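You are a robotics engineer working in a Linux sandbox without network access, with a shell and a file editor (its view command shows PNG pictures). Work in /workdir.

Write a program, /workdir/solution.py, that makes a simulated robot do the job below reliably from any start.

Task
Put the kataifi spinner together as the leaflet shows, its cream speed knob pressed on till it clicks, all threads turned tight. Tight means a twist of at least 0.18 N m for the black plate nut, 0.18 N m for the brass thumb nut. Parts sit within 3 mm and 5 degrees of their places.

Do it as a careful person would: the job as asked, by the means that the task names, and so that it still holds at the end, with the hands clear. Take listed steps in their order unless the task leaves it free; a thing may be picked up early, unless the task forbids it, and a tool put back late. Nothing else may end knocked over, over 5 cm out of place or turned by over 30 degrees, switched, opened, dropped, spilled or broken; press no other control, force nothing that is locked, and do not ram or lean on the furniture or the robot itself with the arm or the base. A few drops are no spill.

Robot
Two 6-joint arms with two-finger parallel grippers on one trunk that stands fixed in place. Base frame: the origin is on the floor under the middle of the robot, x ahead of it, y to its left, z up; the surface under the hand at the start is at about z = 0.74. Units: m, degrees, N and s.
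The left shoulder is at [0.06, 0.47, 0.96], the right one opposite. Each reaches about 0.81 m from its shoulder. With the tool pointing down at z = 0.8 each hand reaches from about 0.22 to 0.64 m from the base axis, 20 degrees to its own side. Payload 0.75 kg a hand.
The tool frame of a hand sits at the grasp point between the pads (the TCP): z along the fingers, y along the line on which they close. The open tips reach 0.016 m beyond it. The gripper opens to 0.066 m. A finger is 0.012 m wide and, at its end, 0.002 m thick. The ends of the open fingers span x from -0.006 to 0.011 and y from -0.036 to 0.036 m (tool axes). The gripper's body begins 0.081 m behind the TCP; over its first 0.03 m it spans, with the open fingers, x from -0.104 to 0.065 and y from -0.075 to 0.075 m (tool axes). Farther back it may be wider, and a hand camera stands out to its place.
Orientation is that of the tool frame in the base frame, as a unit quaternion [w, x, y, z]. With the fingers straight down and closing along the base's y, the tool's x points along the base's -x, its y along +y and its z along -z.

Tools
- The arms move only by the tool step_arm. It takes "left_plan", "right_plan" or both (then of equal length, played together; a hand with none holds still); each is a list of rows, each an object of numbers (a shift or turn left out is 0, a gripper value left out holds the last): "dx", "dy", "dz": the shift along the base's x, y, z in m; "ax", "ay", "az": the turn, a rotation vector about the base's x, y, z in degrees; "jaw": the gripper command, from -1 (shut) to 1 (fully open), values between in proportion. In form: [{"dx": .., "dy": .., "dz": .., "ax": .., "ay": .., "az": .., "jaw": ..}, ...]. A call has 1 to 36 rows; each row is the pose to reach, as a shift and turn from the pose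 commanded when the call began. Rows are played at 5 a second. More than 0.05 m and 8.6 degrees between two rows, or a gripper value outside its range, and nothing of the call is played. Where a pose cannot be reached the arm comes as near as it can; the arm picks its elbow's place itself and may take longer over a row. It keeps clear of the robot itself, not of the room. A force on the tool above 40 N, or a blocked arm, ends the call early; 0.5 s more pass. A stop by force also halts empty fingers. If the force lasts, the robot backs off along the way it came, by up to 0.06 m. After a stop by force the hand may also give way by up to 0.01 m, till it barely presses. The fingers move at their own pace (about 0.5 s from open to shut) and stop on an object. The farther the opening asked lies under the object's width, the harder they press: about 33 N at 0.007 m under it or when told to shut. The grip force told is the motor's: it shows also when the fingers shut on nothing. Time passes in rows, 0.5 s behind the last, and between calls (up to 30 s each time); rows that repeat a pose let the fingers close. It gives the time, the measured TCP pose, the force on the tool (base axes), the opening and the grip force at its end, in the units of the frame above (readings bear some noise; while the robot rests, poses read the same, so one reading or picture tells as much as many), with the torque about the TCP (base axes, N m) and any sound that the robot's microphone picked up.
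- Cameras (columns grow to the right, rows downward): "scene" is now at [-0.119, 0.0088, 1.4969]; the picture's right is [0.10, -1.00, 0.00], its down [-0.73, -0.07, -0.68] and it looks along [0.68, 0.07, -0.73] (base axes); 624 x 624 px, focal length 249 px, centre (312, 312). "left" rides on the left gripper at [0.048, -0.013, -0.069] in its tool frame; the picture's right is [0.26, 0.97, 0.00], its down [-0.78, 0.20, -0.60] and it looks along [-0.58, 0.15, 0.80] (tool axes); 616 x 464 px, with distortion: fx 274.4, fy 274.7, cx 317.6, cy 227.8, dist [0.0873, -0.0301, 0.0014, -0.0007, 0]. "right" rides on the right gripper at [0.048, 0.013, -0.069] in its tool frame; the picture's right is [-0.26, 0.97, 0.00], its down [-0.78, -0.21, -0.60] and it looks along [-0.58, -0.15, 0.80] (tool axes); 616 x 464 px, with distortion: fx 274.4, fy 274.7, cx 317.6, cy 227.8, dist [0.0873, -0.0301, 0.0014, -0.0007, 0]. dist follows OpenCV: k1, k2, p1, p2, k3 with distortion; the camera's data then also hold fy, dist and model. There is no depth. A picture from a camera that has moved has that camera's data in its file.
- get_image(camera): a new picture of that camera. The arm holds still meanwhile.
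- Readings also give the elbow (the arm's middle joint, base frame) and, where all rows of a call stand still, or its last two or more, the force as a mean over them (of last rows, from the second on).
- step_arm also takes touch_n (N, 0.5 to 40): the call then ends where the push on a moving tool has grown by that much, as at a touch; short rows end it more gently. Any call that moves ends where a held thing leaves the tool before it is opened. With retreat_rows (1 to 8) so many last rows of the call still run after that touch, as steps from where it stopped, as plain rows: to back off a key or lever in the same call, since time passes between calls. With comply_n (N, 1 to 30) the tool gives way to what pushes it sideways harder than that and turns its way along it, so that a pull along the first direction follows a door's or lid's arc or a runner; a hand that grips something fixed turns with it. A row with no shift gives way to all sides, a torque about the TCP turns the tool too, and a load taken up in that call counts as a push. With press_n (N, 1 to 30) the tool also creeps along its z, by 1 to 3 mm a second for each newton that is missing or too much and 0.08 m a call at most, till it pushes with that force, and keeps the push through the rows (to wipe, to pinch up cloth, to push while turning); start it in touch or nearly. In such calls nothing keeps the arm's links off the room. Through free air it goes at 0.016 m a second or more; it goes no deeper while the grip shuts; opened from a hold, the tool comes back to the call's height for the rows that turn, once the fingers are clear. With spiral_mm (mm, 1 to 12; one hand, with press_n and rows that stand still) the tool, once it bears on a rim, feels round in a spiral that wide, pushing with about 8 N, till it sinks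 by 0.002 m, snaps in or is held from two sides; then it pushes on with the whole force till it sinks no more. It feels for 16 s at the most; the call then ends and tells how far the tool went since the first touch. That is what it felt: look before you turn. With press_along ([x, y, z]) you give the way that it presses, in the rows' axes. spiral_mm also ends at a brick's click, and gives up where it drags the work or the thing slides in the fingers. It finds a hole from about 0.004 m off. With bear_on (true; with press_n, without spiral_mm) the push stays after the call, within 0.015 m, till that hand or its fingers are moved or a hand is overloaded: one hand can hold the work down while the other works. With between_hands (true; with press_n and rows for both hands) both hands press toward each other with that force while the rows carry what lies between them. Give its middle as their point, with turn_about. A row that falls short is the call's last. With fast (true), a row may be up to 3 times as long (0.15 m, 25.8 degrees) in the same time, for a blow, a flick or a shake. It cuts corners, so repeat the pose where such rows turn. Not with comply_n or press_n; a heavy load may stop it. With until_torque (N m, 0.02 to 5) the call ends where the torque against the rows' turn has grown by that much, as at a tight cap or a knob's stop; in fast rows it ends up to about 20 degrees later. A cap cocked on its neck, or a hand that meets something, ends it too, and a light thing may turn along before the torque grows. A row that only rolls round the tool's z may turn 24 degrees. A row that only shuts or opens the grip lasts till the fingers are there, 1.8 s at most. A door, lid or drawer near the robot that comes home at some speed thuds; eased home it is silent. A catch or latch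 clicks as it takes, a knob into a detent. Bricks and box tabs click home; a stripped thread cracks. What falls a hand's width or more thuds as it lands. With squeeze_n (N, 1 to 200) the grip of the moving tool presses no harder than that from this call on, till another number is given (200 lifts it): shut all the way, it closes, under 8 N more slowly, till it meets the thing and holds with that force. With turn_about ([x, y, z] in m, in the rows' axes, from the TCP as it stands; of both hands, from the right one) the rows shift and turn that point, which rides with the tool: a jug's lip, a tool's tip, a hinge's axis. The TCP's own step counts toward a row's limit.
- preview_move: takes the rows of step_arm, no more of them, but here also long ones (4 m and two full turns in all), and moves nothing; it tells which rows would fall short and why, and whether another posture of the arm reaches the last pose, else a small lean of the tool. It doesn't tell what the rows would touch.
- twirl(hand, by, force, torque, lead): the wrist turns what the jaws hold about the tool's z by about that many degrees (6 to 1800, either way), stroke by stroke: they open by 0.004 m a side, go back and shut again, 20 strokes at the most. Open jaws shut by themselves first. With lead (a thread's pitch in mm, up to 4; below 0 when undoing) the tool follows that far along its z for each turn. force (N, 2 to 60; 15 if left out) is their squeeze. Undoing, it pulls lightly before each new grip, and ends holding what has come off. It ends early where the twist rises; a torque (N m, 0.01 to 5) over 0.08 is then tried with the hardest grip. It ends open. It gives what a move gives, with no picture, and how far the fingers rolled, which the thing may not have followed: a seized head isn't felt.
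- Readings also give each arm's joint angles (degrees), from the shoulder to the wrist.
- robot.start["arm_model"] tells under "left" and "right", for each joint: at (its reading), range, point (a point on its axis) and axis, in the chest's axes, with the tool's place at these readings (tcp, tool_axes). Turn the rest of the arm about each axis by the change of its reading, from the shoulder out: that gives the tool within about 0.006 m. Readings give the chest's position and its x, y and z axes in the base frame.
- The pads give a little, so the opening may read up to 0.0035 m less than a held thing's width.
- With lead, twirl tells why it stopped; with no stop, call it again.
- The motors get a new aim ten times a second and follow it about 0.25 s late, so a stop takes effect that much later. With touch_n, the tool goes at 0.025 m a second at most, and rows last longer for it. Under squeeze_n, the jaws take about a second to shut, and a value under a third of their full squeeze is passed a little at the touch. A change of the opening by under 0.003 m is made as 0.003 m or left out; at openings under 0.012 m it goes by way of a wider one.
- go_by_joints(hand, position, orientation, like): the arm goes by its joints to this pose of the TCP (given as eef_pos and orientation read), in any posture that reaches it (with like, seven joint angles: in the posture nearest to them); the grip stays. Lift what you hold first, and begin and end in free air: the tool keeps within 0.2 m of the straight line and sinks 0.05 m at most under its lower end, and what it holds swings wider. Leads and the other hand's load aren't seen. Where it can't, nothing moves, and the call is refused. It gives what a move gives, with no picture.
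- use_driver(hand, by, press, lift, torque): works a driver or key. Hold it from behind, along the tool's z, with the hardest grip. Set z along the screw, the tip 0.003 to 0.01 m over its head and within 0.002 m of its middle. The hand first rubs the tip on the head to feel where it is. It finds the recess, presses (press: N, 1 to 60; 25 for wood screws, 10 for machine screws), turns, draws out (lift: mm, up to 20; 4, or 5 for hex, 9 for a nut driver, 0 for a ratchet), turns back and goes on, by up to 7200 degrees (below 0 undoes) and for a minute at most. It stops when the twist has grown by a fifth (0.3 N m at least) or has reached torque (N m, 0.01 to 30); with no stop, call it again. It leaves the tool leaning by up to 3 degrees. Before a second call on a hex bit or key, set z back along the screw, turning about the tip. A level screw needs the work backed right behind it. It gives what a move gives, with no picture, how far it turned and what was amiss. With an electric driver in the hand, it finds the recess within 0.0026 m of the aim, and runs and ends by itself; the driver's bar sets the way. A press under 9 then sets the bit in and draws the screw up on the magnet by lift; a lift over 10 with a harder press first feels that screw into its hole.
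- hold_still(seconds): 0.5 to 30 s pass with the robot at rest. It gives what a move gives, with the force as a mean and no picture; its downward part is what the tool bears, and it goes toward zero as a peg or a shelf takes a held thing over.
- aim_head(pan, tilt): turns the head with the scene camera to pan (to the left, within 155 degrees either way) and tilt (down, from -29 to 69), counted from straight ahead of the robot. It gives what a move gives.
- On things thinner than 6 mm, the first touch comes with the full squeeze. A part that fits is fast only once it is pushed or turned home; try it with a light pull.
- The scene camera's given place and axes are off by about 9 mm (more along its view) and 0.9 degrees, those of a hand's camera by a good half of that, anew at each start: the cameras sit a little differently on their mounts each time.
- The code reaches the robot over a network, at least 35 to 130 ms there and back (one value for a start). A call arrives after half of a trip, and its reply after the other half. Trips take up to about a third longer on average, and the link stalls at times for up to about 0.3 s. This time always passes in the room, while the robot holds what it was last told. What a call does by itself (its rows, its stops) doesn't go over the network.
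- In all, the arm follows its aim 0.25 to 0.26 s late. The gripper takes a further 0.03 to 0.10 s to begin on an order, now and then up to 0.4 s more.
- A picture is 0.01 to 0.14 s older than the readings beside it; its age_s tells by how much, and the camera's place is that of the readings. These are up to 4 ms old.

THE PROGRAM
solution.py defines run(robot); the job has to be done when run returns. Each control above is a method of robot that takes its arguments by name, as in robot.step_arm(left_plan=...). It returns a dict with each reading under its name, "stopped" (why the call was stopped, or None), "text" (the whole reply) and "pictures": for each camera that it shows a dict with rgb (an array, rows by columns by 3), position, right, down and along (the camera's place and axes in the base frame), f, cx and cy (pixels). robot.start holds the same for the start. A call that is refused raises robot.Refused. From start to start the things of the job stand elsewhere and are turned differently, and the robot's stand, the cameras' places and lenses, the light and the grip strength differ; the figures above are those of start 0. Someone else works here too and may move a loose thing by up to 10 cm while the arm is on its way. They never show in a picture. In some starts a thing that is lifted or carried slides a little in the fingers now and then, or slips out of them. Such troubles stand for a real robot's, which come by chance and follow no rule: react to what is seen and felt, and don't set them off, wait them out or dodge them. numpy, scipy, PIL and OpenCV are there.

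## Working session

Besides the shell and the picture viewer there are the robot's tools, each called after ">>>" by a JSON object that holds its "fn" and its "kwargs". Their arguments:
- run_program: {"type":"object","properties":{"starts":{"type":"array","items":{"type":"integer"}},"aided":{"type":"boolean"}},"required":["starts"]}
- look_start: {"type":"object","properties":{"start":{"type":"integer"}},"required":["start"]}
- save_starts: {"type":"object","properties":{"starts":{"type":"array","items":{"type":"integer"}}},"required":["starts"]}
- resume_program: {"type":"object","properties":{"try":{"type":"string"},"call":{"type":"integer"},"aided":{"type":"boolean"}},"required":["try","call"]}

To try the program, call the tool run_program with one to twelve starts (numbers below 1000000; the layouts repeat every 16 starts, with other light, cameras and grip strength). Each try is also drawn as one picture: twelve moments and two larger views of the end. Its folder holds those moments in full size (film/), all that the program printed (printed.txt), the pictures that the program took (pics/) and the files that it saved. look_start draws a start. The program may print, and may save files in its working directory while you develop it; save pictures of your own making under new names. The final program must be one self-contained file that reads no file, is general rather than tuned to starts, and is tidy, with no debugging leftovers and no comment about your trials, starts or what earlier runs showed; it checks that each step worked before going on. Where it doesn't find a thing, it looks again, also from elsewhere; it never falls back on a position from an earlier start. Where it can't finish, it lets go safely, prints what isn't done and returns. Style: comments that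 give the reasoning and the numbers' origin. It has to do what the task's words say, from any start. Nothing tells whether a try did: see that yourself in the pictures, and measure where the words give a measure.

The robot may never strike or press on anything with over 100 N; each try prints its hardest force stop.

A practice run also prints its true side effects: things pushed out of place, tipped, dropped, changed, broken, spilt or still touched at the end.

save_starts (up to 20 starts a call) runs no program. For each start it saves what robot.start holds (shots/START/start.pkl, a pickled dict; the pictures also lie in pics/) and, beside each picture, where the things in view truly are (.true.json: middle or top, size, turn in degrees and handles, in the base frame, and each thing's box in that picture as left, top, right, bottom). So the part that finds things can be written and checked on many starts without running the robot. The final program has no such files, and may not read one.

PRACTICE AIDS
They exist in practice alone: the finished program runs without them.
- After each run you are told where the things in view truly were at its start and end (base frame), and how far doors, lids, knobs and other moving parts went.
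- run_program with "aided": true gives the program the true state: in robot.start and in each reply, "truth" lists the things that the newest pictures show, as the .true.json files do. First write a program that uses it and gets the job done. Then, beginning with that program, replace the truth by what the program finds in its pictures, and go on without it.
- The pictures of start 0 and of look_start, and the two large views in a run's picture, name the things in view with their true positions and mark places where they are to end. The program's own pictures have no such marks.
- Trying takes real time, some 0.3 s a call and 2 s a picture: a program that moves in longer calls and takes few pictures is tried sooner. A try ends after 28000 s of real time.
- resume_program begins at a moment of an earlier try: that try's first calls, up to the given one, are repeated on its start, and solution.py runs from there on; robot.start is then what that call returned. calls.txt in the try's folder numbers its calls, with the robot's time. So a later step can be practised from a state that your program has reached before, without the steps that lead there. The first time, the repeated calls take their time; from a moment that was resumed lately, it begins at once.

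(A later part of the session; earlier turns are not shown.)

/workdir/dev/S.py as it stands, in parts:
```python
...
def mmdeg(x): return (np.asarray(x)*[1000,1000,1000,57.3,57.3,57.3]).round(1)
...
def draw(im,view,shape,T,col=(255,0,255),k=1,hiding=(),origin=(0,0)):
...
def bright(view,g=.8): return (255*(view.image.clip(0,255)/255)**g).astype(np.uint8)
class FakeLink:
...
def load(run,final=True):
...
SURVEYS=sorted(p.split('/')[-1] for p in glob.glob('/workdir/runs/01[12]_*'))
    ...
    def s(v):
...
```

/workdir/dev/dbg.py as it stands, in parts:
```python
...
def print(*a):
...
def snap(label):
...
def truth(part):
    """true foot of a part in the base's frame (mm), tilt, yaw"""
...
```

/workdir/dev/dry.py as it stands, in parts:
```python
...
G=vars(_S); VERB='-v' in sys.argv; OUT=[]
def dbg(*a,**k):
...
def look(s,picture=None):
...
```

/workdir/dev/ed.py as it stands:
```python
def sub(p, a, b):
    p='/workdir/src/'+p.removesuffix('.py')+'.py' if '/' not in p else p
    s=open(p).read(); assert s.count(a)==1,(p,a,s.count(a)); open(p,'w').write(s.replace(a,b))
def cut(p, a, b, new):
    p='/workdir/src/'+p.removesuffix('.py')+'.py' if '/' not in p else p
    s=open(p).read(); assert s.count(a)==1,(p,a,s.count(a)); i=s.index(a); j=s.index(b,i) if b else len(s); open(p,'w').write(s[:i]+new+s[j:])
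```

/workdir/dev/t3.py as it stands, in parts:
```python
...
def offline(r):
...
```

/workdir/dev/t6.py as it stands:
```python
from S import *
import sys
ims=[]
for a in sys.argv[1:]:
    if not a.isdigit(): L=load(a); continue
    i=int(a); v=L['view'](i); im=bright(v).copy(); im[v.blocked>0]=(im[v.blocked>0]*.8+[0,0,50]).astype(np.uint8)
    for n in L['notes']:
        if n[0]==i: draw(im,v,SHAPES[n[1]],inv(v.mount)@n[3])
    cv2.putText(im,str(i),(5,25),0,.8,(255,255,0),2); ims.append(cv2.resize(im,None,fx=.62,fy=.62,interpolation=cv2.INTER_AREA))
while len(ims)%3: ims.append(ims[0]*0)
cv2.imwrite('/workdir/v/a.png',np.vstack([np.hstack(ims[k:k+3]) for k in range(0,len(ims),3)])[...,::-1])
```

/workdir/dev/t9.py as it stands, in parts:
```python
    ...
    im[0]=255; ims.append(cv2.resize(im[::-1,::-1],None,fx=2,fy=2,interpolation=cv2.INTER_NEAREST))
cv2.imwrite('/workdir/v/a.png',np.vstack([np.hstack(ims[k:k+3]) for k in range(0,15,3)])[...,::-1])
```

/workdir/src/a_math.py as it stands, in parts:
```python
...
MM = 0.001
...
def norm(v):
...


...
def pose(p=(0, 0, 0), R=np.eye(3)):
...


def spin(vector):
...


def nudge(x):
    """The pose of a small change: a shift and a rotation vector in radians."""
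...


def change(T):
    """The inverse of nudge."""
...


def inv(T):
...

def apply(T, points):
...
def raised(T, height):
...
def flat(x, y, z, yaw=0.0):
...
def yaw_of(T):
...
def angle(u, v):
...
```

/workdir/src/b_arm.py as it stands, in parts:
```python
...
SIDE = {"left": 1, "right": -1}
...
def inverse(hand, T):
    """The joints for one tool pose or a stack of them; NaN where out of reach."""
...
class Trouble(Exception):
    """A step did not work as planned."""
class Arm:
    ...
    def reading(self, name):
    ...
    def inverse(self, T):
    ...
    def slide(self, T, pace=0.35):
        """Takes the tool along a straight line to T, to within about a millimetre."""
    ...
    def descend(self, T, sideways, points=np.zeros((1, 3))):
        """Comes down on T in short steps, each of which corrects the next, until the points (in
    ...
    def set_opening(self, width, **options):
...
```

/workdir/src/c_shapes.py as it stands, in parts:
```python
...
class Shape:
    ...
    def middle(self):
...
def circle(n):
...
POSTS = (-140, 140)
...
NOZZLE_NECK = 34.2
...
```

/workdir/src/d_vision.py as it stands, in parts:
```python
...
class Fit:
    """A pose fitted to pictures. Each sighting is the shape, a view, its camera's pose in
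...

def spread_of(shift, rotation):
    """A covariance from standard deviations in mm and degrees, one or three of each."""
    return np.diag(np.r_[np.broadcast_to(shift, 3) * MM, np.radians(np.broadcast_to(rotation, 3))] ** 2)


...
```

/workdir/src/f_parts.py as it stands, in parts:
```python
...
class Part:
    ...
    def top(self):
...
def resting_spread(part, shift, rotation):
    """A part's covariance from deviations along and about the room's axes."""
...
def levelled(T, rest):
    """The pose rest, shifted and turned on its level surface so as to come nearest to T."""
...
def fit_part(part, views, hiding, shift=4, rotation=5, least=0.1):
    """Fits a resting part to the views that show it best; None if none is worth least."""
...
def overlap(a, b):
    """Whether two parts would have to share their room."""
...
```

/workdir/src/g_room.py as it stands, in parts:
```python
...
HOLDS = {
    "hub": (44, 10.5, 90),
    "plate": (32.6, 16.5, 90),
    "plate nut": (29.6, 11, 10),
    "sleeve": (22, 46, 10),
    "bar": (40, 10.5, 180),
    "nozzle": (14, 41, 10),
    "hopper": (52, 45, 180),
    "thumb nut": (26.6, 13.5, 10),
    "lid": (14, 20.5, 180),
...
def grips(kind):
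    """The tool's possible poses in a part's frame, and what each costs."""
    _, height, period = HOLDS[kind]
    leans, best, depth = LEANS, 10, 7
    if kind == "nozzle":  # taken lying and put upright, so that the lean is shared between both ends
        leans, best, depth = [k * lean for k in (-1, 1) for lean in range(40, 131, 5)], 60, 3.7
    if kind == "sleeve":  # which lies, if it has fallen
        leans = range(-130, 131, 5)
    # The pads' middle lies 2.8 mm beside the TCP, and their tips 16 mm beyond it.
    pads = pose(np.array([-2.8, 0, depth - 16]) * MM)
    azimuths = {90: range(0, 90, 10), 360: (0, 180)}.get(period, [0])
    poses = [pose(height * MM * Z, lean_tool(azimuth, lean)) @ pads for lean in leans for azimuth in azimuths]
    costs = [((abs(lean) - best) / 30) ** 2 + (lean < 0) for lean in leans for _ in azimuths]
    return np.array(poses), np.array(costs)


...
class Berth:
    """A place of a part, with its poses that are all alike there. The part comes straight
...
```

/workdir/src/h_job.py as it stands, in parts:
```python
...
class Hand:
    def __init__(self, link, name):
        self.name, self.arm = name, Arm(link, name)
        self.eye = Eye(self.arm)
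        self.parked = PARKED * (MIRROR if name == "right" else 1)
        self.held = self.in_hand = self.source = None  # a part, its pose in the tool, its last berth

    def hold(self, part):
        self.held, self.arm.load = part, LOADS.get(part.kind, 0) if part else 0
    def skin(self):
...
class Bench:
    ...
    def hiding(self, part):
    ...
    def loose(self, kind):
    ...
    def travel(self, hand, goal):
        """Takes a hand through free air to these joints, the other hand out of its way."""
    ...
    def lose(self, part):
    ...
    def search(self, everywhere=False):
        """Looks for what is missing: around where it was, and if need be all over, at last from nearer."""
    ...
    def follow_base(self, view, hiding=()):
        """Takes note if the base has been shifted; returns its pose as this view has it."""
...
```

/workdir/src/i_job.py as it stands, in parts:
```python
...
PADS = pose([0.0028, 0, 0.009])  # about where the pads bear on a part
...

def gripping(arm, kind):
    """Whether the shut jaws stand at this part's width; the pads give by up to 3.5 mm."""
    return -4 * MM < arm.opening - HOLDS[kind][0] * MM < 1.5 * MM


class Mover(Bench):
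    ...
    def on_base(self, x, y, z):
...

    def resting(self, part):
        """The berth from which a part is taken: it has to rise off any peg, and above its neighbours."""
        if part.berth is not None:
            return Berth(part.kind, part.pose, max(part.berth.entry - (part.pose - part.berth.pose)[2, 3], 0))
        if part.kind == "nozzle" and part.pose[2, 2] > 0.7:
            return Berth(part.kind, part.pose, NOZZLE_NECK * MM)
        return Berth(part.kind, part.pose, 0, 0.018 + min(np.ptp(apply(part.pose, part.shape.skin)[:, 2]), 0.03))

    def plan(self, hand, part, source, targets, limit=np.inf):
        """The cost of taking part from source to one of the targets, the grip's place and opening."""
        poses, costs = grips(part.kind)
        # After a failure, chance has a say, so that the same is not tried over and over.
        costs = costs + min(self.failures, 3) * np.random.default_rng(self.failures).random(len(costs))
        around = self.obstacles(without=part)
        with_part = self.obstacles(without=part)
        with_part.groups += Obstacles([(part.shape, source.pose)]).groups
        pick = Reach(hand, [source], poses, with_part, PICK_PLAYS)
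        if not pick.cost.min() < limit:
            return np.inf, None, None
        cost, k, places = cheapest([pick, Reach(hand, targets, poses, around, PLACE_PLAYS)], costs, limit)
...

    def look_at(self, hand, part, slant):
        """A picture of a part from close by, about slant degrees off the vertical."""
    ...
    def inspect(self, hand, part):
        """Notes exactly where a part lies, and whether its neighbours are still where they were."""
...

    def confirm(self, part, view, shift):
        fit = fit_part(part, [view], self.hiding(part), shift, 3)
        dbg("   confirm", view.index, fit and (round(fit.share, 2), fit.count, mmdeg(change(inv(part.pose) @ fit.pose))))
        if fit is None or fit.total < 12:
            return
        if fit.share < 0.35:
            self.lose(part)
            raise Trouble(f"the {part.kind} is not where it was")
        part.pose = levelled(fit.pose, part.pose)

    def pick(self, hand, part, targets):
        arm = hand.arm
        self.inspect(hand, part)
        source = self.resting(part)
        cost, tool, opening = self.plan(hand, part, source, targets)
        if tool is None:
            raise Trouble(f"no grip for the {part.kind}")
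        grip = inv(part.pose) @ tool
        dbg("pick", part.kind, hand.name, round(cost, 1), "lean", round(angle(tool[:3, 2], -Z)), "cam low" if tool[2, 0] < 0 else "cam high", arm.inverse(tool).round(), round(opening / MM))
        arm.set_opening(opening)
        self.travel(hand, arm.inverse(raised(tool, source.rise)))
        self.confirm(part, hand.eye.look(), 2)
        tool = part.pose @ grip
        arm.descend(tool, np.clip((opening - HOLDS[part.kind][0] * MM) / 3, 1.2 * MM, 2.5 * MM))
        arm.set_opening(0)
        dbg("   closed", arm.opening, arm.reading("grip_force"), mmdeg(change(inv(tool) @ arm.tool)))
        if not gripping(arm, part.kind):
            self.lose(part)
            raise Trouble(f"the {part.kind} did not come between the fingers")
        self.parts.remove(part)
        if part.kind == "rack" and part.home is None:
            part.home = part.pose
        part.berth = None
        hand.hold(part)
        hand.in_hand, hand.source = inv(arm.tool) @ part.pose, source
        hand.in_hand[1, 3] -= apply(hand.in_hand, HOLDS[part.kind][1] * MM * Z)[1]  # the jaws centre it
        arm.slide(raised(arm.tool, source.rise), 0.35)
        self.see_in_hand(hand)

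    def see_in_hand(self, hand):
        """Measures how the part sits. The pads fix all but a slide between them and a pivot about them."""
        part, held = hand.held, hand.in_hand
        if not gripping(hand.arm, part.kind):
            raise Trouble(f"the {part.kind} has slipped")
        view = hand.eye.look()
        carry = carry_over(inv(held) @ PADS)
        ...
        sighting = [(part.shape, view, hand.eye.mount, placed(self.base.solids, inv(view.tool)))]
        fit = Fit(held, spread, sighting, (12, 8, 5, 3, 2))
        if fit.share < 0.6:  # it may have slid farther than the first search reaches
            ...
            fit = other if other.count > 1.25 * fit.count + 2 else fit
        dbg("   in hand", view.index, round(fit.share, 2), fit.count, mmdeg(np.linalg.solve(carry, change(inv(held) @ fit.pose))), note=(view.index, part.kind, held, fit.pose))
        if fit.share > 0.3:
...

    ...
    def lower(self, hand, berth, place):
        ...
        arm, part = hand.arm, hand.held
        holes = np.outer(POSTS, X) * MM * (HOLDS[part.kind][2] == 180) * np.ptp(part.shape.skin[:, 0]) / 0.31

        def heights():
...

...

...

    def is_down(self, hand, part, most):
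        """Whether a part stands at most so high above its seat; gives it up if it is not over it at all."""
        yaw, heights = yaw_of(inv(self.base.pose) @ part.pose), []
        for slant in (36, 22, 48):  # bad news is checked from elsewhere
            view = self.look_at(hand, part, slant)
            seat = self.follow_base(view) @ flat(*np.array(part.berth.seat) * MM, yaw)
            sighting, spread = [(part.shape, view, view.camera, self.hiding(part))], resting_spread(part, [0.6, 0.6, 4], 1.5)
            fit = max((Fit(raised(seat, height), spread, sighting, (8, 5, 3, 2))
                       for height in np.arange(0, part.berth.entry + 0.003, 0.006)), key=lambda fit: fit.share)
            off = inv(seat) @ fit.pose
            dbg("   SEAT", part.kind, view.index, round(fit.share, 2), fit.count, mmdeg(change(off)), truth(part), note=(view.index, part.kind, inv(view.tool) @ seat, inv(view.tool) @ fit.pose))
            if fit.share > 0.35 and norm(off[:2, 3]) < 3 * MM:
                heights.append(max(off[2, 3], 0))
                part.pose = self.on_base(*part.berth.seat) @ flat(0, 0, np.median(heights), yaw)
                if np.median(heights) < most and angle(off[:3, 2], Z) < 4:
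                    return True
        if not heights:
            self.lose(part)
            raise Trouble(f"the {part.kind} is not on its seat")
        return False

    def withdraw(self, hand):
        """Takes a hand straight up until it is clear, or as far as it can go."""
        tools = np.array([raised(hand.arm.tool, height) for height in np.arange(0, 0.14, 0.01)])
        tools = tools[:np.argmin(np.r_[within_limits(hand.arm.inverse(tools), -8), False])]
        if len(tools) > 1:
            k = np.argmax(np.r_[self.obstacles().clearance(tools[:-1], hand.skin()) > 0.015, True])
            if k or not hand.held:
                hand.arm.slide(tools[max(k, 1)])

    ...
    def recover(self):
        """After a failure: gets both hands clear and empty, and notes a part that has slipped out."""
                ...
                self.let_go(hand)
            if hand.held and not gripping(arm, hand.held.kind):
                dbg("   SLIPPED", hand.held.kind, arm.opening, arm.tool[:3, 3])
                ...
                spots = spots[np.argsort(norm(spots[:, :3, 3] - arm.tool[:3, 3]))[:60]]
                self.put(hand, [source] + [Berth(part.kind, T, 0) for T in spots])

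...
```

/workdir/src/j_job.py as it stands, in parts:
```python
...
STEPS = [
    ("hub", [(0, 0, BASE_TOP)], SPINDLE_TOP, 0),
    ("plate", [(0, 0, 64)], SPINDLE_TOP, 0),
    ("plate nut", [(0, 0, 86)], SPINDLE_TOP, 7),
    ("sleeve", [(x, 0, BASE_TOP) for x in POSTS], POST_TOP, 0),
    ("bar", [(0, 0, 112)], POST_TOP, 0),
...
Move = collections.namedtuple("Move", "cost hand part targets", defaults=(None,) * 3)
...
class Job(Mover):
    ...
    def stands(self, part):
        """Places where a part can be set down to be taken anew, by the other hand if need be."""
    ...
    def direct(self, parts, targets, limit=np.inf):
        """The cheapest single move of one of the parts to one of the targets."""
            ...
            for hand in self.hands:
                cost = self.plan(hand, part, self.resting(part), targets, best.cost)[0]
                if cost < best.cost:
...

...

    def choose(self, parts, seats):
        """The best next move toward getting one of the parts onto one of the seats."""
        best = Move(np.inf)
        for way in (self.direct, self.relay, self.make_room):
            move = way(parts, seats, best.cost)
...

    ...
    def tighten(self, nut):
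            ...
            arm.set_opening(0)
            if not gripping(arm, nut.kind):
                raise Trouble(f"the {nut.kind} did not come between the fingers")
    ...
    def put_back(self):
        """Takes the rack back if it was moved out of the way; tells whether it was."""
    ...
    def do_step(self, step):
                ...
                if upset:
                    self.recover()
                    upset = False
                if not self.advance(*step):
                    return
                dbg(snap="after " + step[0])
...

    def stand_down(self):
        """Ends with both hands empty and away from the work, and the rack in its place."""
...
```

```bash
cd /workdir/dev; cat > t12.py <<'E'
from S import *
L=load('024_start35'); v=L['view'](58)
st=[s for s in L['snaps'] if s[0]==214][-1][2]
parts=[Part(p['kind'],p['pose']) for p in st['parts']]; me=[p for p in parts if p.kind=='plate'][0]
hid=[s for p in parts if p is not me for s in p.solids]
for sh in (5,8,12):
    f=fit_part(me,[v],hid,sh,3); print(sh,f.share,f.count,mmdeg(change(inv(me.pose)@f.pose)))
sg=[(me.shape,v,v.camera,hid)]
rng=np.random.default_rng(0); t=time.time()
for sp in ([4,4,.8],[4,4,3]):
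  F=[Fit(pose([x,y,0])@me.pose,resting_spread(me,sp,[.3,.3,3] if sp[2]<1 else [2,2,3]),sg,(10,6,4,2)) for x in (-.012,-.006,0,.006,.012) for y in (-.012,-.006,0,.006,.012)]
  print([f.count for f in F]); f=max(F,key=lambda f:f.count); print(f.share,mmdeg(change(inv(me.pose)@f.pose)),time.time()-t)
im=bright(v).copy(); draw(im,v,me.shape,inv(v.camera)@me.pose,(0,255,255)); draw(im,v,me.shape,inv(v.camera)@f.pose); cv2.imwrite('/workdir/v/a.png',im[...,::-1])
E
OMP_NUM_THREADS=1 python t12.py
```

```text
5 0.16279069767441862 14 [-1.4  3.1  0.3  0.1 -0.   0.8]
8 0.5806451612903226 54 [ 4.4 -7.7 -1.2 -0.1 -0.2  0.7]
12 0.6021505376344086 56 [ 4.3 -7.5 -1.5 -0.3 -0.3 -1.3]
[10, 16, 5, 3, 3, 10, 15, 12, 5, 3, 50, 59, 13, 9, 7, 57, 49, 67, 11, 9, 11, 70, 10, 18, 10]
0.7368421052631579 [ 5.2 -7.7 -1.4 -0.1  0.6  0.4] 0.37091970443725586
[11, 14, 9, 3, 3, 13, 14, 11, 8, 6, 63, 68, 10, 9, 9, 66, 67, 68, 10, 14, 24, 70, 12, 10, 7]
0.7368421052631579 [ 5.3 -7.7 -1.9 -0.1  0.9  1.3] 0.7489132881164551
```

View /workdir/v/a.png

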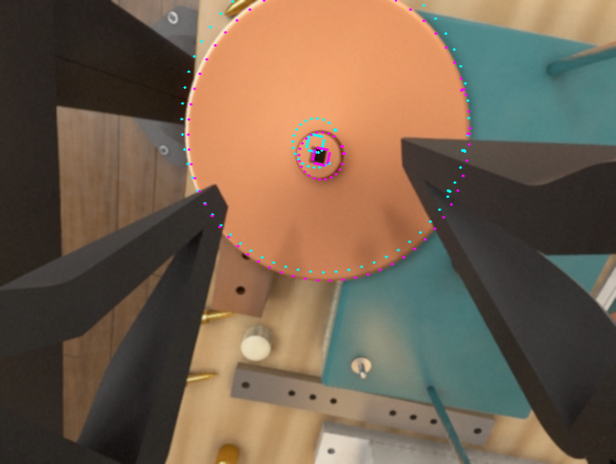

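```bash
cd /workdir; grep -n "shove\|TROUBLE\|choose" runs/024_start37/dbg.txt | tail -42 | cut -c1-150; grep -n -B3 "^shove" runs/024_start37/dbg.txt | grep confirm | head -4
```

```text
362:shove nozzle right 0.029999999999999995 [59. 45. 81. -7. 40. 67.] 0.004 (np.float64(4.0), 16)
367:choose nozzle inf None
369:shove nozzle right 0.029999999999999995 [59. 45. 81. -7. 40. 68.] 0.004 (np.float64(4.0), 16)
374:choose nozzle inf None
376:shove nozzle right 0.029999999999999995 [59. 45. 81. -7. 40. 68.] 0.004 (np.float64(4.0), 16)
381:choose nozzle inf None
383:shove nozzle right 0.029999999999999995 [59. 45. 81. -7. 40. 67.] 0.004 (np.float64(4.0), 16)
388:choose nozzle inf None
390:shove nozzle right 0.029999999999999995 [59. 45. 81. -7. 40. 68.] 0.004 (np.float64(4.0), 16)
395:choose nozzle inf None
397:shove nozzle right 0.029999999999999995 [59. 45. 81. -7. 40. 67.] 0.004 (np.float64(4.0), 16)
402:choose nozzle inf None
404:shove nozzle right 0.029999999999999995 [59. 45. 81. -7. 40. 68.] 0.004 (np.float64(4.0), 16)
409:choose nozzle inf None
411:shove nozzle right 0.029999999999999995 [ 59.  45.  81.  -7.  40. -23.] 0.004 (np.float64(4.0), 16)
416:choose nozzle inf None
418:shove nozzle right 0.029999999999999995 [ 59.  45.  81.  -7.  40. -23.] 0.004 (np.float64(4.0), 16)
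423:choose nozzle inf None
425:shove nozzle right 0.029999999999999995 [59. 45. 81. -7. 40. 68.] 0.004 (np.float64(4.0), 16)
430:choose nozzle inf None
432:shove nozzle right 0.029999999999999995 [59. 45. 81. -7. 40. 67.] 0.004 (np.float64(4.0), 16)
437:choose nozzle inf None
439:shove nozzle right 0.029999999999999995 [59. 45. 81. -7. 40. 67.] 0.004 (np.float64(4.0), 16)
445:choose nozzle inf None
447:shove nozzle right 0.029999999999999995 [59. 45. 81. -7. 40. 67.] 0.004 (np.float64(4.0), 16)
452:choose nozzle inf None
454:shove nozzle right 0.029999999999999995 [ 59.  45.  82.  -7.  40. -23.] 0.004 (np.float64(4.0), 16)
459:choose nozzle inf None
461:shove nozzle right 0.029999999999999995 [59. 45. 81. -7. 40. 68.] 0.004 (np.float64(4.0), 16)
466:choose nozzle inf None
468:shove nozzle right 0.029999999999999995 [ 59.  45.  81.  -7.  40. -22.] 0.004 (np.float64(4.0), 16)
473:choose nozzle inf None
475:shove nozzle right 0.029999999999999995 [59. 45. 82. -7. 40. 68.] 0.004 (np.float64(4.0), 16)
480:choose nozzle inf None
482:shove nozzle right 0.029999999999999995 [ 59.  45.  81.  -7.  40. -22.] 0.004 (np.float64(4.0), 16)
487:choose nozzle inf None
489:shove nozzle right 0.029999999999999995 [ 59.  45.  81.  -7.  40. -23.] 0.004 (np.float64(4.0), 16)
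494:choose nozzle inf None
496:shove nozzle right 0.029999999999999995 [59. 45. 81. -7. 40. 68.] 0.004 (np.float64(4.0), 16)
500:choose rack 0.2 ('left', 'rack', 'direct')
502:choose rack 0.2 ('left', 'rack', 'direct')
504:choose rack 0.2 ('left', 'rack', 'direct')
267-   confirm 112 (0.8, 39, array([ 0.2,  0.1, -0.4,  0.8, -0. , -0.1]))
274-   confirm 118 (0.92, 45, array([ 0.1,  1.4, -0.4,  1.8,  0. , -0.3]))
284-   confirm 139 (0.88, 43, array([ 0.3,  0.1, -0.3,  0.2,  0. , -0. ]))
291-   confirm 144 (0.92, 45, array([ 0.5,  0. , -1.2,  1.1,  0. , -0.2]))
```

```bash
cd /workdir/dev; cat dry.py | head -70; cat resume.py; sed -n 262,284p ../runs/024_start37/dbg.txt | cut -c1-160
```

```text
"""kinematic dry run of the whole job on the surveyed layouts: dry.py [-v] index..."""
import S as _S, traceback
from S import *
import t3
G=vars(_S); VERB='-v' in sys.argv; OUT=[]
def dbg(*a,**k):
    if a and VERB and not str(a[0]).startswith('  '): print(*a)
    if a and a[0] in('TROUBLE',): OUT.append(f'<{a[1]} {a[2][-400:]}>')
    if a and a[0]=='pick': OUT.append(a[1][:2]+a[2][0].upper())
    if a and a[0]=='press_home': OUT.append(f'press:{a[1]}{a[2]}/{a[4]}')
    if a and a[0] in('shove','tighten'): OUT.append(f'{a[0]}:{a[2][0].upper()}{a[3]:g}')
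G['dbg']=dbg; G['truth']=lambda p:''
class F:
    def __init__(s,guess,*a): s.pose,s.share,s.count,s.total=guess,.9,50,55
G['Fit']=F; G['fit_part']=lambda part,*a,**k:F(part.pose); G['square_turn']=lambda p,v:yaw_of(p.pose)
Arm.aim_for=lambda s,q,way:q
class V: index=0
def look(s,picture=None):
    v=V(); v.tool=s.arm.tool; v.camera=v.tool@s.mount; return v
Eye.look=look
class L:
    def __init__(s): s.q={h:PARKED*(MIRROR if h=='right' else 1)*1. for h in SIDE}; s.o={h:.066 for h in SIDE}; s.g={h:0 for h in SIDE}; s.t=0; s.strokes=0; s.upd(); s.job=None
    def upd(s):
        r={}
        for h in SIDE:
            T=forward(h,s.q[h]); g=SIDE[h]; r[h+'_eef_pos']=T[:3,3]; r[h+'_orientation']=np.roll(Rotation.from_matrix(T[:3,:3]).as_quat(),1)
            r[h+'_joint angles']=np.insert(s.q[h]*[-g,1,1,-g,1,-g],2,0); r[h+'_opening']=s.o[h]; r[h+'_grip_force']=s.g[h]; r[h+'_force']=r[h+'_torque']=[0,0,0]
        s.readings=r
    def goto(s,h,T):
        q=inverse(h,T); assert not np.isnan(q).any(),'unreachable'; s.q[h]=q
    def call(s,name,**k):
        text,stop='',None; s.t+=.8
        if name=='go_by_joints': s.goto(k['hand'],pose(k['position'],Rotation.from_quat(np.roll(k['orientation'],-1)).as_matrix()))
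        for hand in s.job.hands:
            h=hand.name
            if h+'_plan' not in k: continue
            C=P=forward(h,s.q[h]); rows=k[h+'_plan']; m=3 if k.get('fast') else 1; assert 1<=len(rows)<=36
            if 'until_torque' in k:
                s.strokes+=1
                if s.strokes>3: rows,stop=rows[:1],'the torque grew'
                if s.strokes>5: s.strokes=0
            for r in rows:
                T=pose(C[:3,3]+[r.get(x,0) for x in('dx','dy','dz')],turn([r.get(x,0) for x in('ax','ay','az')])@C[:3,:3]); s.t+=.2
                assert norm((T-P)[:3,3])<=.05*m and norm(turn_vector(T[:3,:3]@P[:3,:3].T))<=8.6*m,'long row'; P=T; s.goto(h,T)
                if 'jaw' in r:
                    s.o[h]=(r['jaw']+1)/2*FULL_OPENING; s.g[h]=0
                    if r['jaw']==-1:
                        p=min(s.job.parts[1:],key=lambda p:norm(apply(p.pose,HOLDS[p.kind][1]*MM*Z)-T[:3,3])); s.g[h]=30
                        if norm(apply(p.pose,HOLDS[p.kind][1]*MM*Z)-T[:3,3])<.02: s.o[h]=HOLDS[p.kind][0]*MM-.001
            if 'press_n' in k and 'until_torque' not in k:
                if hand.held: s.goto(h,raised(T,-min(.08,(T@hand.in_hand-s.job.aim)[2,3]))); s.t+=4
                else: s.heard=['snap']
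        s.upd(); return dict(s.readings,stopped=stop,text=text)
_lower=Mover.lower
def lower(s,hand,berth,place): s.aim=raised(place,berth.proud); return _lower(s,hand,berth,place)
Mover.lower=lower
_shove=Mover.shove
def shove(s,part):
    _shove(s,part); a=s.link.last; part.pose=pose(unit((part.middle-s.base.pose[:3,3])*(X if part.kind=='nozzle' else Y))*.013)@part.pose; s.parts.append(part); s.lost=[]
Mover.shove=shove; L.last=0
Bench.search=lambda s,**k:None; G['_tb']=traceback
for n in [a for a in sys.argv[1:] if a!='-v']:
    r=SURVEYS[int(n)]; job=t3.offline(r); job.link=L(); job.link.job=job; job.hands=[Hand(job.link,x) for x in SIDE]; job.lost=[]; OUT.clear(); t0=time.time()
    try:
        for step in STEPS:
            have=sum(p.kind==step[0] for p in job.parts); job.do_step((step[0],step[1][:have])+step[2:]); OUT.append('|')
        job.stand_down()
    except Exception: OUT.append(traceback.format_exc()[-700:])
    print(n,r[9:],' '.join(OUT),f'sim {job.link.t:.0f} cpu {time.time()-t0:.0f}',flush=True)
"""usage: resume.py RUN CALL [extra files]: builds solution.py with the snapshot taken at that call"""
import sys,pickle,zlib,base64,glob
run,call=sys.argv[1],int(sys.argv[2])
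L=pickle.load(open(f'/workdir/runs/{run}/log.pkl','rb'))
c,label,s=[x for x in L['snaps'] if x[0]==call][0]
src=''.join(open(f).read() for f in sorted(glob.glob('/workdir/src/[a-z]_*.py')))
src+=f"\nCALL0 = {c}\nSNAP = {base64.b64encode(zlib.compress(pickle.dumps(s)))!r}\n"+''.join(open(f).read() for f in ['/workdir/dev/dbg.py']+sys.argv[3:])
open('/workdir/solution.py','w').write(src); print('resume',run,c,label)
== after nozzle call 682 t 1115.1 view 111
   base 111 0.89 36 [ 0.  -0.6 -0.1  0.   0.  -0. ]
   SEAT nozzle 111 0.93 14 [ 0.  -0.3 -0.5  1.3 -0.1  0. ] TRUE(-62,1,88.0) tilt 0 yaw -139 base [0.48, -0.021],86.0
== after nozzle call 686 t 1120.8 view 112
choose nozzle inf None
   confirm 112 (0.8, 39, array([ 0.2,  0.1, -0.4,  0.8, -0. , -0.1]))
shove nozzle right 0.029999999999999995 [ 59.  40.  96. -31.  17.   0.] 0.001048496248533426 (np.float64(4.0), 16)
   LOST nozzle [ 0.37 -0.01  0.75]
== after nozzle call 700 t 1150.1 view 113
search ['nozzle'] [ 0.23 -0.15] [0.51 0.13] 8
== after nozzle call 716 t 1171.0 view 118
choose nozzle inf None
   confirm 118 (0.92, 45, array([ 0.1,  1.4, -0.4,  1.8,  0. , -0.3]))
shove nozzle right 0.029999999999999995 [ 59.  40.  97. -32.  17.   2.] 0.004 (np.float64(4.0), 16)
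   LOST nozzle [ 0.37 -0.    0.74]
== after nozzle call 739 t 1220.4 view 119
search ['nozzle'] [ 0.23 -0.14] [0.51 0.14] 8
search ['nozzle'] [ 0.21 -0.6 ] [0.69 0.56] 4
   recheck [124, 125, 126, 127, 128, 129, 130, 132, 133, 134, 135, 136, 137, 138] hopper 0.11360634081902246 757
   LOST hopper [ 0.55 -0.38  0.77]
== after nozzle call 801 t 1306.8 view 139
choose nozzle inf None
   confirm 139 (0.88, 43, array([ 0.3,  0.1, -0.3,  0.2,  0. , -0. ]))
```

```bash
cd /workdir/dev; sed -n 284,292p ../runs/024_start37/dbg.txt | cut -c1-160; tail -12 ../runs/024_start37/dbg.txt | cut -c1-200; grep -n "^def offline" -A22 t3.py; OMP_NUM_THREADS=1 python t6.py 024_start37 112 118 139
```

```text
   confirm 139 (0.88, 43, array([ 0.3,  0.1, -0.3,  0.2,  0. , -0. ]))
shove nozzle right 0.029999999999999995 [  58.   45.   82.   -7.   39. -114.] 0.004 (np.float64(4.0), 16)
   LOST nozzle [ 0.36 -0.    0.74]
== after nozzle call 814 t 1334.4 view 140
search ['nozzle'] [ 0.22 -0.14] [0.5  0.14] 8
== after nozzle call 824 t 1342.4 view 144
choose nozzle inf None
   confirm 144 (0.92, 45, array([ 0.5,  0. , -1.2,  1.1,  0. , -0.2]))
shove nozzle right 0.029999999999999995 [  58.   45.   82.   -7.   39. -113.] 0.004 (np.float64(4.0), 16)
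shove nozzle right 0.029999999999999995 [59. 45. 81. -7. 40. 68.] 0.004 (np.float64(4.0), 16)
   LOST nozzle [0.36 0.   0.75]
== after nozzle call 1849 t 3175.9 view 332
Not done: nozzle, hopper, thumb nut, lid, knob (getting nowhere with the nozzle).
choose rack 0.2 ('left', 'rack', 'direct')
   confirm 332 (0.98, 119, array([ 0.6, -0.1,  0.6,  0. , -0. ,  0. ]))
choose rack 0.2 ('left', 'rack', 'direct')
   confirm 333 (0.98, 119, array([-0.1,  0.3,  0.2,  0. ,  0. , -0.1]))
choose rack 0.2 ('left', 'rack', 'direct')
   confirm 334 (0.98, 118, array([-0.3, -0.1,  0.3,  0. ,  0. , -0. ]))
== end call 1864 t 3192.5 view 335
cpu 257 pictures 335
3:def offline(r):
4-    L=load(r); job=Job.__new__(Job); job.link=FakeLink(L['calls'][-2][2]); job.hands=[Hand(job.link,n) for n in SIDE]; job.surveyed=True; job.rng=np.random.default_rng(0)
5-    job.parts=[Part(k,T) for k,T,s in pickle.load(open(f'/workdir/runs/{r}/parts.pkl','rb'))]; job.base=job.parts[0]
6-    job.lost=[]
7-    if r in('011_start5','012_start31'): job.base.pose=job.base.pose@spin(180*Z)
8-    V=[L['view'](i) for i in range(4,len(L['views']))]; job.note_clutter(V); job.find_leaflet(V)
9-    return job
10-if __name__=='__main__':
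11-  _S.QUIET=True
12-  for r in SURVEYS[int(sys.argv[1])::2]:
13-    job=offline(r); out=[]; t0=time.time(); rack=job.loose('rack')[0]; home=rack.pose
14-    for kind,seats,entry in STEPS[:6]+[('rack',0,0)]+STEPS[6:]:
15-        out.append(' '+kind[:2]+':')
16-        for n in range(20):
17-            B=job.open_seats(kind,seats,entry) if seats else [Berth(kind,home,0)]*int(norm((rack.pose-home)[:3,3])>.01)
18-            if not B or not job.loose(kind): break
19-            try:
20-                _,h,part,T=job.choose(job.loose(kind),B)
21-                c,b,tool=min(((c,b,tool) for b in T for c,tool,o in [job.plan(h,part,job.resting(part),[b])]),key=lambda x:x[0])
22-                G=inv(part.pose)@tool; out.append(('' if part.kind==kind else '['+part.kind+']')+f'{h.name[0].upper()}{angle(G[:3,2],-Z)*(1 if G[2,0]<0 else -1):.0f}/{c:.0f}'+(',' if b.seat else '>'))
23-            except Trouble: part,b=job.loose(kind)[0],B[0]; out.append('XX,')
24-            part.pose=b.pose; part.berth=b
25-    print(r[9:],''.join(out),f'{time.time()-t0:.0f}s',flush=True)
```

View /workdir/v/a.png

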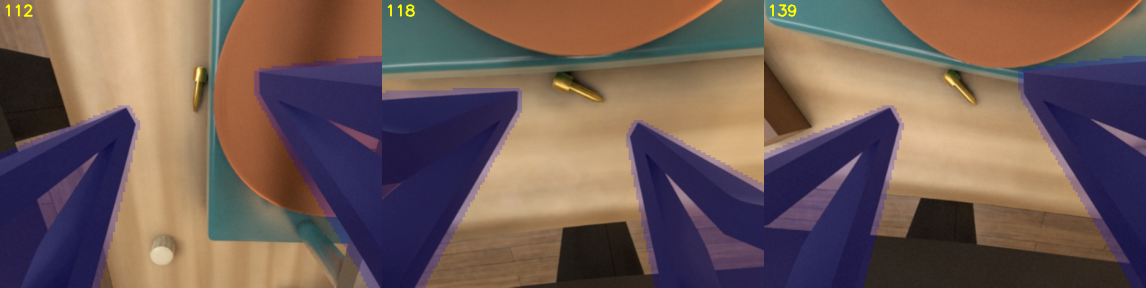

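```bash
cd /workdir/dev; cat > e1.py <<'E'
from ed import *
# --- best_fit
sub('d_vision','''def spread_of(shift, rotation):''','''def best_fit(guesses, *details):
    """Of the fits from several first guesses, the one that finds most edges and misses fewest."""
    return max((Fit(guess, *details) for guess in guesses), key=lambda fit: 3 * fit.count - fit.total)


def spread_of(shift, rotation):''')
# --- shank
sub('g_room','''    "nozzle": (14, 41, 10),
''','''    "nozzle": (14, 41, 10),
    "shank": (7.5, 18, 10),  # of a nozzle whose head cannot be got at
''')
sub('g_room','''    if kind == "nozzle":  # taken lying''','''    if kind in ("nozzle", "shank"):  # taken lying''')
sub('h_job','''        self.held = self.in_hand = self.source = None  # a part, its pose in the tool, its last berth
''','''        self.held = self.in_hand = self.source = None  # a part, its pose in the tool, its last berth
        self.width = 0  # of what is held, in mm
''')
sub('i_job','''def gripping(arm, kind):
    """Whether the shut jaws stand at this part's width; the pads give by up to 3.5 mm."""
    return -4 * MM < arm.opening - HOLDS[kind][0] * MM < 1.5 * MM
''','''def gripping(arm, width):
    """Whether the shut jaws stand at this width; the pads give by up to 3.5 mm."""
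    return -4 < arm.opening / MM - width < 1.5


def lengthwise(T):
    """A long part's pose, slid either way: its long edges fit wherever it is along them."""
    return [T @ pose(x * MM * X) for x in range(-24, 25, 4)]
''')
cut('i_job','    def resting(self, part):','    def plan(self','''    def resting(self, part, hold):
        """The berth from which a part is taken: it has to rise off any peg, and above its neighbours."""
        if part.berth is not None:
            return Berth(hold, part.pose, max(part.berth.entry - (part.pose - part.berth.pose)[2, 3], 0))
        if part.kind == "nozzle" and part.pose[2, 2] > 0.7:
            return Berth(hold, part.pose, NOZZLE_NECK * MM)
        return Berth(hold, part.pose, 0, 0.018 + min(np.ptp(apply(part.pose, part.shape.skin)[:, 2]), 0.03))

''')
sub('i_job','poses, costs = grips(part.kind)','poses, costs = grips(source.kind)')
cut('i_job','    def confirm(self, part, view, shift):','    def see_in_hand','''    def confirm(self, part, view, shift):
        """Corrects a part's pose by one view, or gives the part up."""
        fit = fit_part(part, [view], self.hiding(part), shift, 3)
        dbg("   confirm", view.index, fit and (round(fit.share, 2), fit.count, mmdeg(change(inv(part.pose) @ fit.pose))))
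        if fit is None or fit.total < 12:
            return
        if fit.share >= 0.35:
            part.pose = levelled(fit.pose, part.pose)
            return
        # It may have rolled or slid a little way when it was let go, or have come to lean on something.
        guesses = [pose([x, y, 0]) @ part.pose for x in np.linspace(-0.014, 0.014, 5) for y in np.linspace(-0.014, 0.014, 5)]
        sighting = [(part.shape, view, view.camera, self.hiding(part))]
        fit = best_fit(guesses, resting_spread(part, [4, 4, 2], [2, 2, 6]), sighting, (12, 7, 4, 2))
        dbg("   farther", round(fit.share, 2), fit.count, mmdeg(change(inv(part.pose) @ fit.pose)))
        part.pose = fit.pose
        if fit.share < 0.55 or fit.count < 12 or any(overlap(part, other) for other in self.loose(part.kind) if other is not part):
            self.lose(part)
        raise Trouble(f"the {part.kind} is not where it was")

    def pick(self, hand, part, targets):
        arm, hold = hand.arm, targets[0].kind
        width, height, _ = HOLDS[hold]
        self.inspect(hand, part)
        source = self.resting(part, hold)
        cost, tool, opening = self.plan(hand, part, source, targets)
        if tool is None:
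            raise Trouble(f"no grip for the {part.kind}")
        grip = inv(part.pose) @ tool
        dbg("pick", hold, hand.name, round(cost, 1), "lean", round(angle(tool[:3, 2], -Z)), "cam low" if tool[2, 0] < 0 else "cam high", arm.inverse(tool).round(), round(opening / MM))
        arm.set_opening(opening)
        self.travel(hand, arm.inverse(raised(tool, source.rise)))
        self.confirm(part, hand.eye.look(), 2)
        tool = part.pose @ grip
        arm.descend(tool, np.clip((opening - width * MM) / 3, 1.2 * MM, 2.5 * MM))
        arm.set_opening(0)
        dbg("   closed", arm.opening, arm.reading("grip_force"), mmdeg(change(inv(tool) @ arm.tool)))
        if not gripping(arm, width):
            self.lose(part)
            raise Trouble(f"the {part.kind} did not come between the fingers")
        self.parts.remove(part)
        if part.kind == "rack" and part.home is None:
            part.home = part.pose
        part.berth = None
        hand.hold(part)
        hand.in_hand, hand.source, hand.width = inv(arm.tool) @ part.pose, source, width
        hand.in_hand[1, 3] -= apply(hand.in_hand, height * MM * Z)[1]  # the jaws centre it
        arm.slide(raised(arm.tool, source.rise), 0.35)
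        self.see_in_hand(hand)

''')
sub('i_job','if not gripping(hand.arm, part.kind):','if not gripping(hand.arm, hand.width):')
cut('i_job','''        fit = Fit(held, spread, sighting, (12, 8, 5, 3, 2))''','''        dbg("   in hand"''','''        details = spread, sighting, (12, 8, 5, 3, 2)
        fit = Fit(held, *details)
        if fit.share < 0.6:  # it may have slid farther than the first search reaches
            slides = self.rng.normal(0, [5 * MM, 0, 5 * MM, 0, np.radians(6), 0], (24, 6))
            other = best_fit([PADS @ nudge(x) @ inv(PADS) @ held for x in slides], *details)
            fit = other if other.count > 1.25 * fit.count + 2 else fit
        if HOLDS[part.kind][2] >= 180:
            fit = best_fit(lengthwise(fit.pose), *details)
''')
sub('i_job','''        arm.set_opening(opening)
        hand.hold(None)
        part.pose, part.berth = raised(place, berth.proud), berth
''','''        part.pose = raised(place, berth.proud) if berth.entry else levelled(arm.tool @ hand.in_hand, place)
        part.berth = berth
        arm.set_opening(opening)
        hand.hold(None)
''')
cut('i_job','    def is_down(self','    def withdraw','''    def is_down(self, hand, part, most):
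        """Whether a part stands on its seat, nowhere higher than most; gives it up if it is not near it."""
        yaw, found = yaw_of(inv(self.base.pose) @ part.pose), []
        for slant in (36, 22, 48):  # bad news is checked from elsewhere
            view = self.look_at(hand, part, slant)
            seat = self.follow_base(view) @ flat(*np.array(part.berth.seat) * MM, yaw)
            details = resting_spread(part, [0.6, 0.6, 4], 1.5), [(part.shape, view, view.camera, self.hiding(part))], (8, 5, 3, 2)
            fit = max((Fit(raised(seat, height), *details) for height in np.arange(0, part.berth.entry + 0.003, 0.006)),
                      key=lambda fit: fit.share)
            if HOLDS[part.kind][2] == 180:
                fit = best_fit(lengthwise(fit.pose), *details)
            off = inv(seat) @ fit.pose
            dbg("   SEAT", part.kind, view.index, round(fit.share, 2), fit.count, mmdeg(change(off)), truth(part), note=(view.index, part.kind, inv(view.tool) @ seat, inv(view.tool) @ fit.pose))
            if fit.share > 0.35 and (norm(off[:2, 3]) < 3 * MM or part.kind == "lid"):  # all else is on pegs
                found.append(change(off))
                off = nudge(np.median(found, 0))
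                # Its ends are measured a millimetre less well than its middle.
                height = max(off[2, 3], apply(off, ends(part))[:, 2].max() - 1 * MM)
                seated = norm(off[:2, 3]) < 2.7 * MM and height < most and angle(off[:3, 2], Z) < 4
                on_pegs = flat(0, 0, max(off[2, 3], 0)) if seated or part.kind != "lid" else off
                part.pose = self.on_base(*part.berth.seat) @ spin(yaw * Z) @ on_pegs
                if seated:
                    return True
        if not found:
            self.lose(part)
            raise Trouble(f"the {part.kind} is not on its seat")
        return False

''')
sub('i_job','''        holes = np.outer(POSTS, X) * MM * (HOLDS[part.kind][2] == 180) * np.ptp(part.shape.skin[:, 0]) / 0.31
''','''        holes = ends(part)
''')
sub('i_job','''def lengthwise(T):''','''def ends(part):
    """The points of a long part's underside by which it has to be guided; of a round one, the middle."""
    return np.outer([-0.45, 0.45], X) * np.ptp(part.shape.skin[:, 0]) * (HOLDS[part.kind][2] == 180)


def lengthwise(T):''')
sub('i_job','if hand.held and not gripping(arm, hand.held.kind):','if hand.held and not gripping(arm, hand.width):')
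sub('i_job','[source] + [Berth(part.kind, T, 0) for T in spots]','[source] + [Berth(source.kind, T, 0) for T in spots]')
sub('j_job','if not gripping(arm, nut.kind):','if not gripping(arm, HOLDS[nut.kind][0]):')
sub('j_job','self.plan(hand, part, self.resting(part), targets, best.cost)','self.plan(hand, part, self.resting(part, targets[0].kind), targets, best.cost)')
sub('j_job','''    def choose(self, parts, seats):''','''    def by_the_shank(self, parts, seats, limit):
        """If there is no other move, one that takes a nozzle by its shank to a clear spot."""
        for part in parts if limit == np.inf and parts[0].kind == "nozzle" else ():
            move = self.direct([part], [Berth("shank", stand.pose, 0) for stand in self.stands(part) if not stand.entry])
            if move.part:
                return move
        return Move(limit)

    def choose(self, parts, seats):''')
sub('j_job','for way in (self.direct, self.relay, self.make_room):','for way in (self.direct, self.relay, self.make_room, self.by_the_shank):')
sub('j_job','''                self.recover()
                self.put_back()
''','''                self.recover()
                self.search()
                self.put_back()
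''')
E
python e1.py
python - <<'E'
s=open('dry.py').read()
a=s.index("for n in [a for a in sys.argv[1:]")
s=s[:a]+'''src=open('dbg.py').read(); exec(src[src.index('def restore'):src.index('def snap(')],G)
def job_at(run,call):
    D=pickle.load(open(f'/workdir/runs/{run}/log.pkl','rb')); st=[s for s in D['snaps'] if s[0]<=call][-1][2]
    job=Job.__new__(Job); job.link=L(); job.link.job=job; job.hands=[Hand(job.link,x) for x in SIDE]; job.rng=np.random.default_rng(0); G['restore'](job,st)
    job.hands=[Hand(job.link,x) for x in SIDE]; job.lost=[]; job.failures=0; return job
for n in [a for a in sys.argv[1:] if a!='-v' and __name__=='__main__']:
    if ':' in n: r=n; job=job_at(n.split(':')[0],int(n.split(':')[1]))
    else: r=SURVEYS[int(n)]; job=t3.offline(r); job.link=L(); job.link.job=job; job.hands=[Hand(job.link,x) for x in SIDE]; job.lost=[]
    OUT.clear(); t0=time.time()
    try:
        for step in STEPS:
            have=sum(p.kind==step[0] for p in job.parts); job.do_step((step[0],step[1] if have==len(step[1]) else step[1][:have])+step[2:]); OUT.append('|')
        job.stand_down()
    except Exception: OUT.append(traceback.format_exc()[-700:])
    print(n,r[9:],' '.join(OUT),f'sim {job.link.t:.0f} cpu {time.time()-t0:.0f}',flush=True)
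'''
s=s.replace("""p=min(s.job.parts[1:],key=lambda p:norm(apply(p.pose,HOLDS[p.kind][1]*MM*Z)-T[:3,3])); s.g[h]=30
                        if norm(apply(p.pose,HOLDS[p.kind][1]*MM*Z)-T[:3,3])<.02: s.o[h]=HOLDS[p.kind][0]*MM-.001""",
"""d,w=min((norm(apply(p.pose,HOLDS[k][1]*MM*Z)-apply(T,PADS[:3,3])),HOLDS[k][0]) for p in s.job.parts[1:] for k in [p.kind]+['shank']*(p.kind=='nozzle')); s.g[h]=30
                        if d<.012: s.o[h]=w*MM-.001""")
s=s.replace("G['Fit']=F;","G['Fit']=F; G['best_fit']=lambda g,*a:F(g[len(g)//2]);")
open('dry.py','w').write(s)
E
export OMP_NUM_THREADS=1; python dry.py 024_start37:686 024_start37:716 024_start37:824; grep -n "choose bar\|shove\|choose sleeve" ../runs/024_start40/dbg.txt | head -8;  grep -n "== after sleeve" ../runs/024_start40/dbg.txt | tail -1
```

```text
024_start37:686 37:686 raL | | | | | <cannot get at the nozzle > <cannot get at the nozzle > <cannot get at the nozzle > <cannot get at the nozzle > <cannot get at the nozzle > <cannot get at the nozzle > <cannot get at the nozzle > <cannot get at the nozzle > <cannot get at the nozzle > <cannot get at the nozzle > <cannot get at the nozzle > ine 312, in do_step
    if not self.advance(*step):
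           ~~~~~~~~~~~~^^^^^^^
  File "/workdir/src/j_job.py", line 300, in advance
    self.bring(self.loose(kind), seats)
    ~~~~~~~~~~^^^^^^^^^^^^^^^^^^^^^^^^^
  File "/workdir/src/j_job.py", line 162, in bring
    return self.shove(part)
           ~~~~~~~~~~^^^^^^
  File "/workdir/dev/dry.py", line 59, in shove
    _shove(s,part); a=s.link.last; part.pose=pose(unit((part.middle-s.base.pose[:3,3])*(X if part.kind=='nozzle' else Y))*.013)@part.pose; s.parts.append(part); s.lost=[]
    ~~~~~~^^^^^^^^
  File "/workdir/src/i_job.py", line 328, in shove
    raise Trouble(f"cannot get at the {part.kind}")
S.Trouble: cannot get at the nozzle
 sim 77 cpu 56
024_start37:716 37:716 raL | | | | | raL shove:R0.03 noL noL raL | hoR | thR tighten:R240 thR thL tighten:L240 | liR | knR knL press:left5.0/40 | sim 720 cpu 33
024_start37:824 37:824 raL | | | | | raL shR noR raL | hoR | thR tighten:R240 thR thL tighten:L240 | liR | knR knL press:left5.0/40 | sim 707 cpu 30
77:choose sleeve 0.0 ('left', 'sleeve', 'direct')
97:choose sleeve 2.9 ('left', 'sleeve', 'direct')
115:choose bar 105 ('right', 'hopper', 'aside')
128:choose bar 105 ('right', 'thumb nut', 'aside')
141:choose bar inf None
143:shove bar right 0.029999999999999995 [ 41.  46.  78.   2.  40. 129.] 0.0017463375155415406 (np.float64(28.0), -16)
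148:choose bar 15.8 ('right', 'hopper', 'aside')
160:choose bar inf None
114:== after sleeve call 366 t 646.9 view 61
```

```bash
cd /workdir/dev; cat > planv.py <<'E'
"""planv.py RUN:CALL ... plan views of snapshots"""
from S import *
def planv(parts,room=None,cells=None,k=1000,leaflet=None):
    im=np.full((520,1200,3),235,np.uint8); b=parts[0].pose[:2,3]
    P=lambda p:np.c_[600-(p[:,1]-b[1])*k,220-(p[:,0]-b[0])*k].astype(np.int32)
    if room is not None:
        for p in P(cells[room<=0]): cv2.circle(im,tuple(p.tolist()),1,(160,160,160),-1)
    for p in sorted(parts,key=lambda p:p.top[2] if p.kind!='base' else 0):
        h=cv2.convexHull(P(apply(p.pose,p.shape.skin))); cv2.polylines(im,[h],True,(0,120,0) if p.fitted else (0,0,0),1)
        if not p.fitted: cv2.putText(im,p.kind,tuple((P(p.middle[None])[0]+[4,0]).tolist()),0,.38,(200,0,0),1)
    return im
if __name__=='__main__':
    src=open('dbg.py').read(); ims=[]
    for n in sys.argv[1:]:
        D=pickle.load(open(f'/workdir/runs/{n.split(":")[0]}/log.pkl','rb')); st=[s for s in D['snaps'] if s[0]<=int(n.split(':')[1])][-1][2]
        parts=[]
        for d in st['parts']:
            p=Part(d['kind'],d['pose']); parts.append(p)
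            if d['berth']: p.berth=Berth.__new__(Berth); vars(p.berth).update(d['berth'])
        ims.append(planv(parts,st['job'].get('room'),st['job'].get('cells')))
    cv2.imwrite('/workdir/v/a.png',cv2.resize(np.vstack(ims),None,fx=.85,fy=.85,interpolation=cv2.INTER_AREA)[...,::-1])
E
grep -n "^==" ../runs/024_start40/dbg.txt | sed -n '/after sleeve/,$p' | tail -22 | grep -v over | head -12 | cut -c1-60; OMP_NUM_THREADS=1 python planv.py 024_start40:366 024_start40:480
```

```text
127:== after bar call 397 t 687.3 view 66
140:== after bar call 426 t 721.4 view 71
145:== after bar call 440 t 743.2 view 72
147:== after bar call 512 t 804.5 view 96
159:== after bar call 538 t 844.7 view 101
164:== after bar call 554 t 878.9 view 102
166:== after bar call 570 t 898.5 view 108
168:== trouble call 570 t 898.5 view 108
171:== trouble call 571 t 900.0 view 108
174:== trouble call 572 t 900.9 view 108
177:== trouble call 573 t 901.8 view 108
180:== trouble call 574 t 902.7 view 108
```

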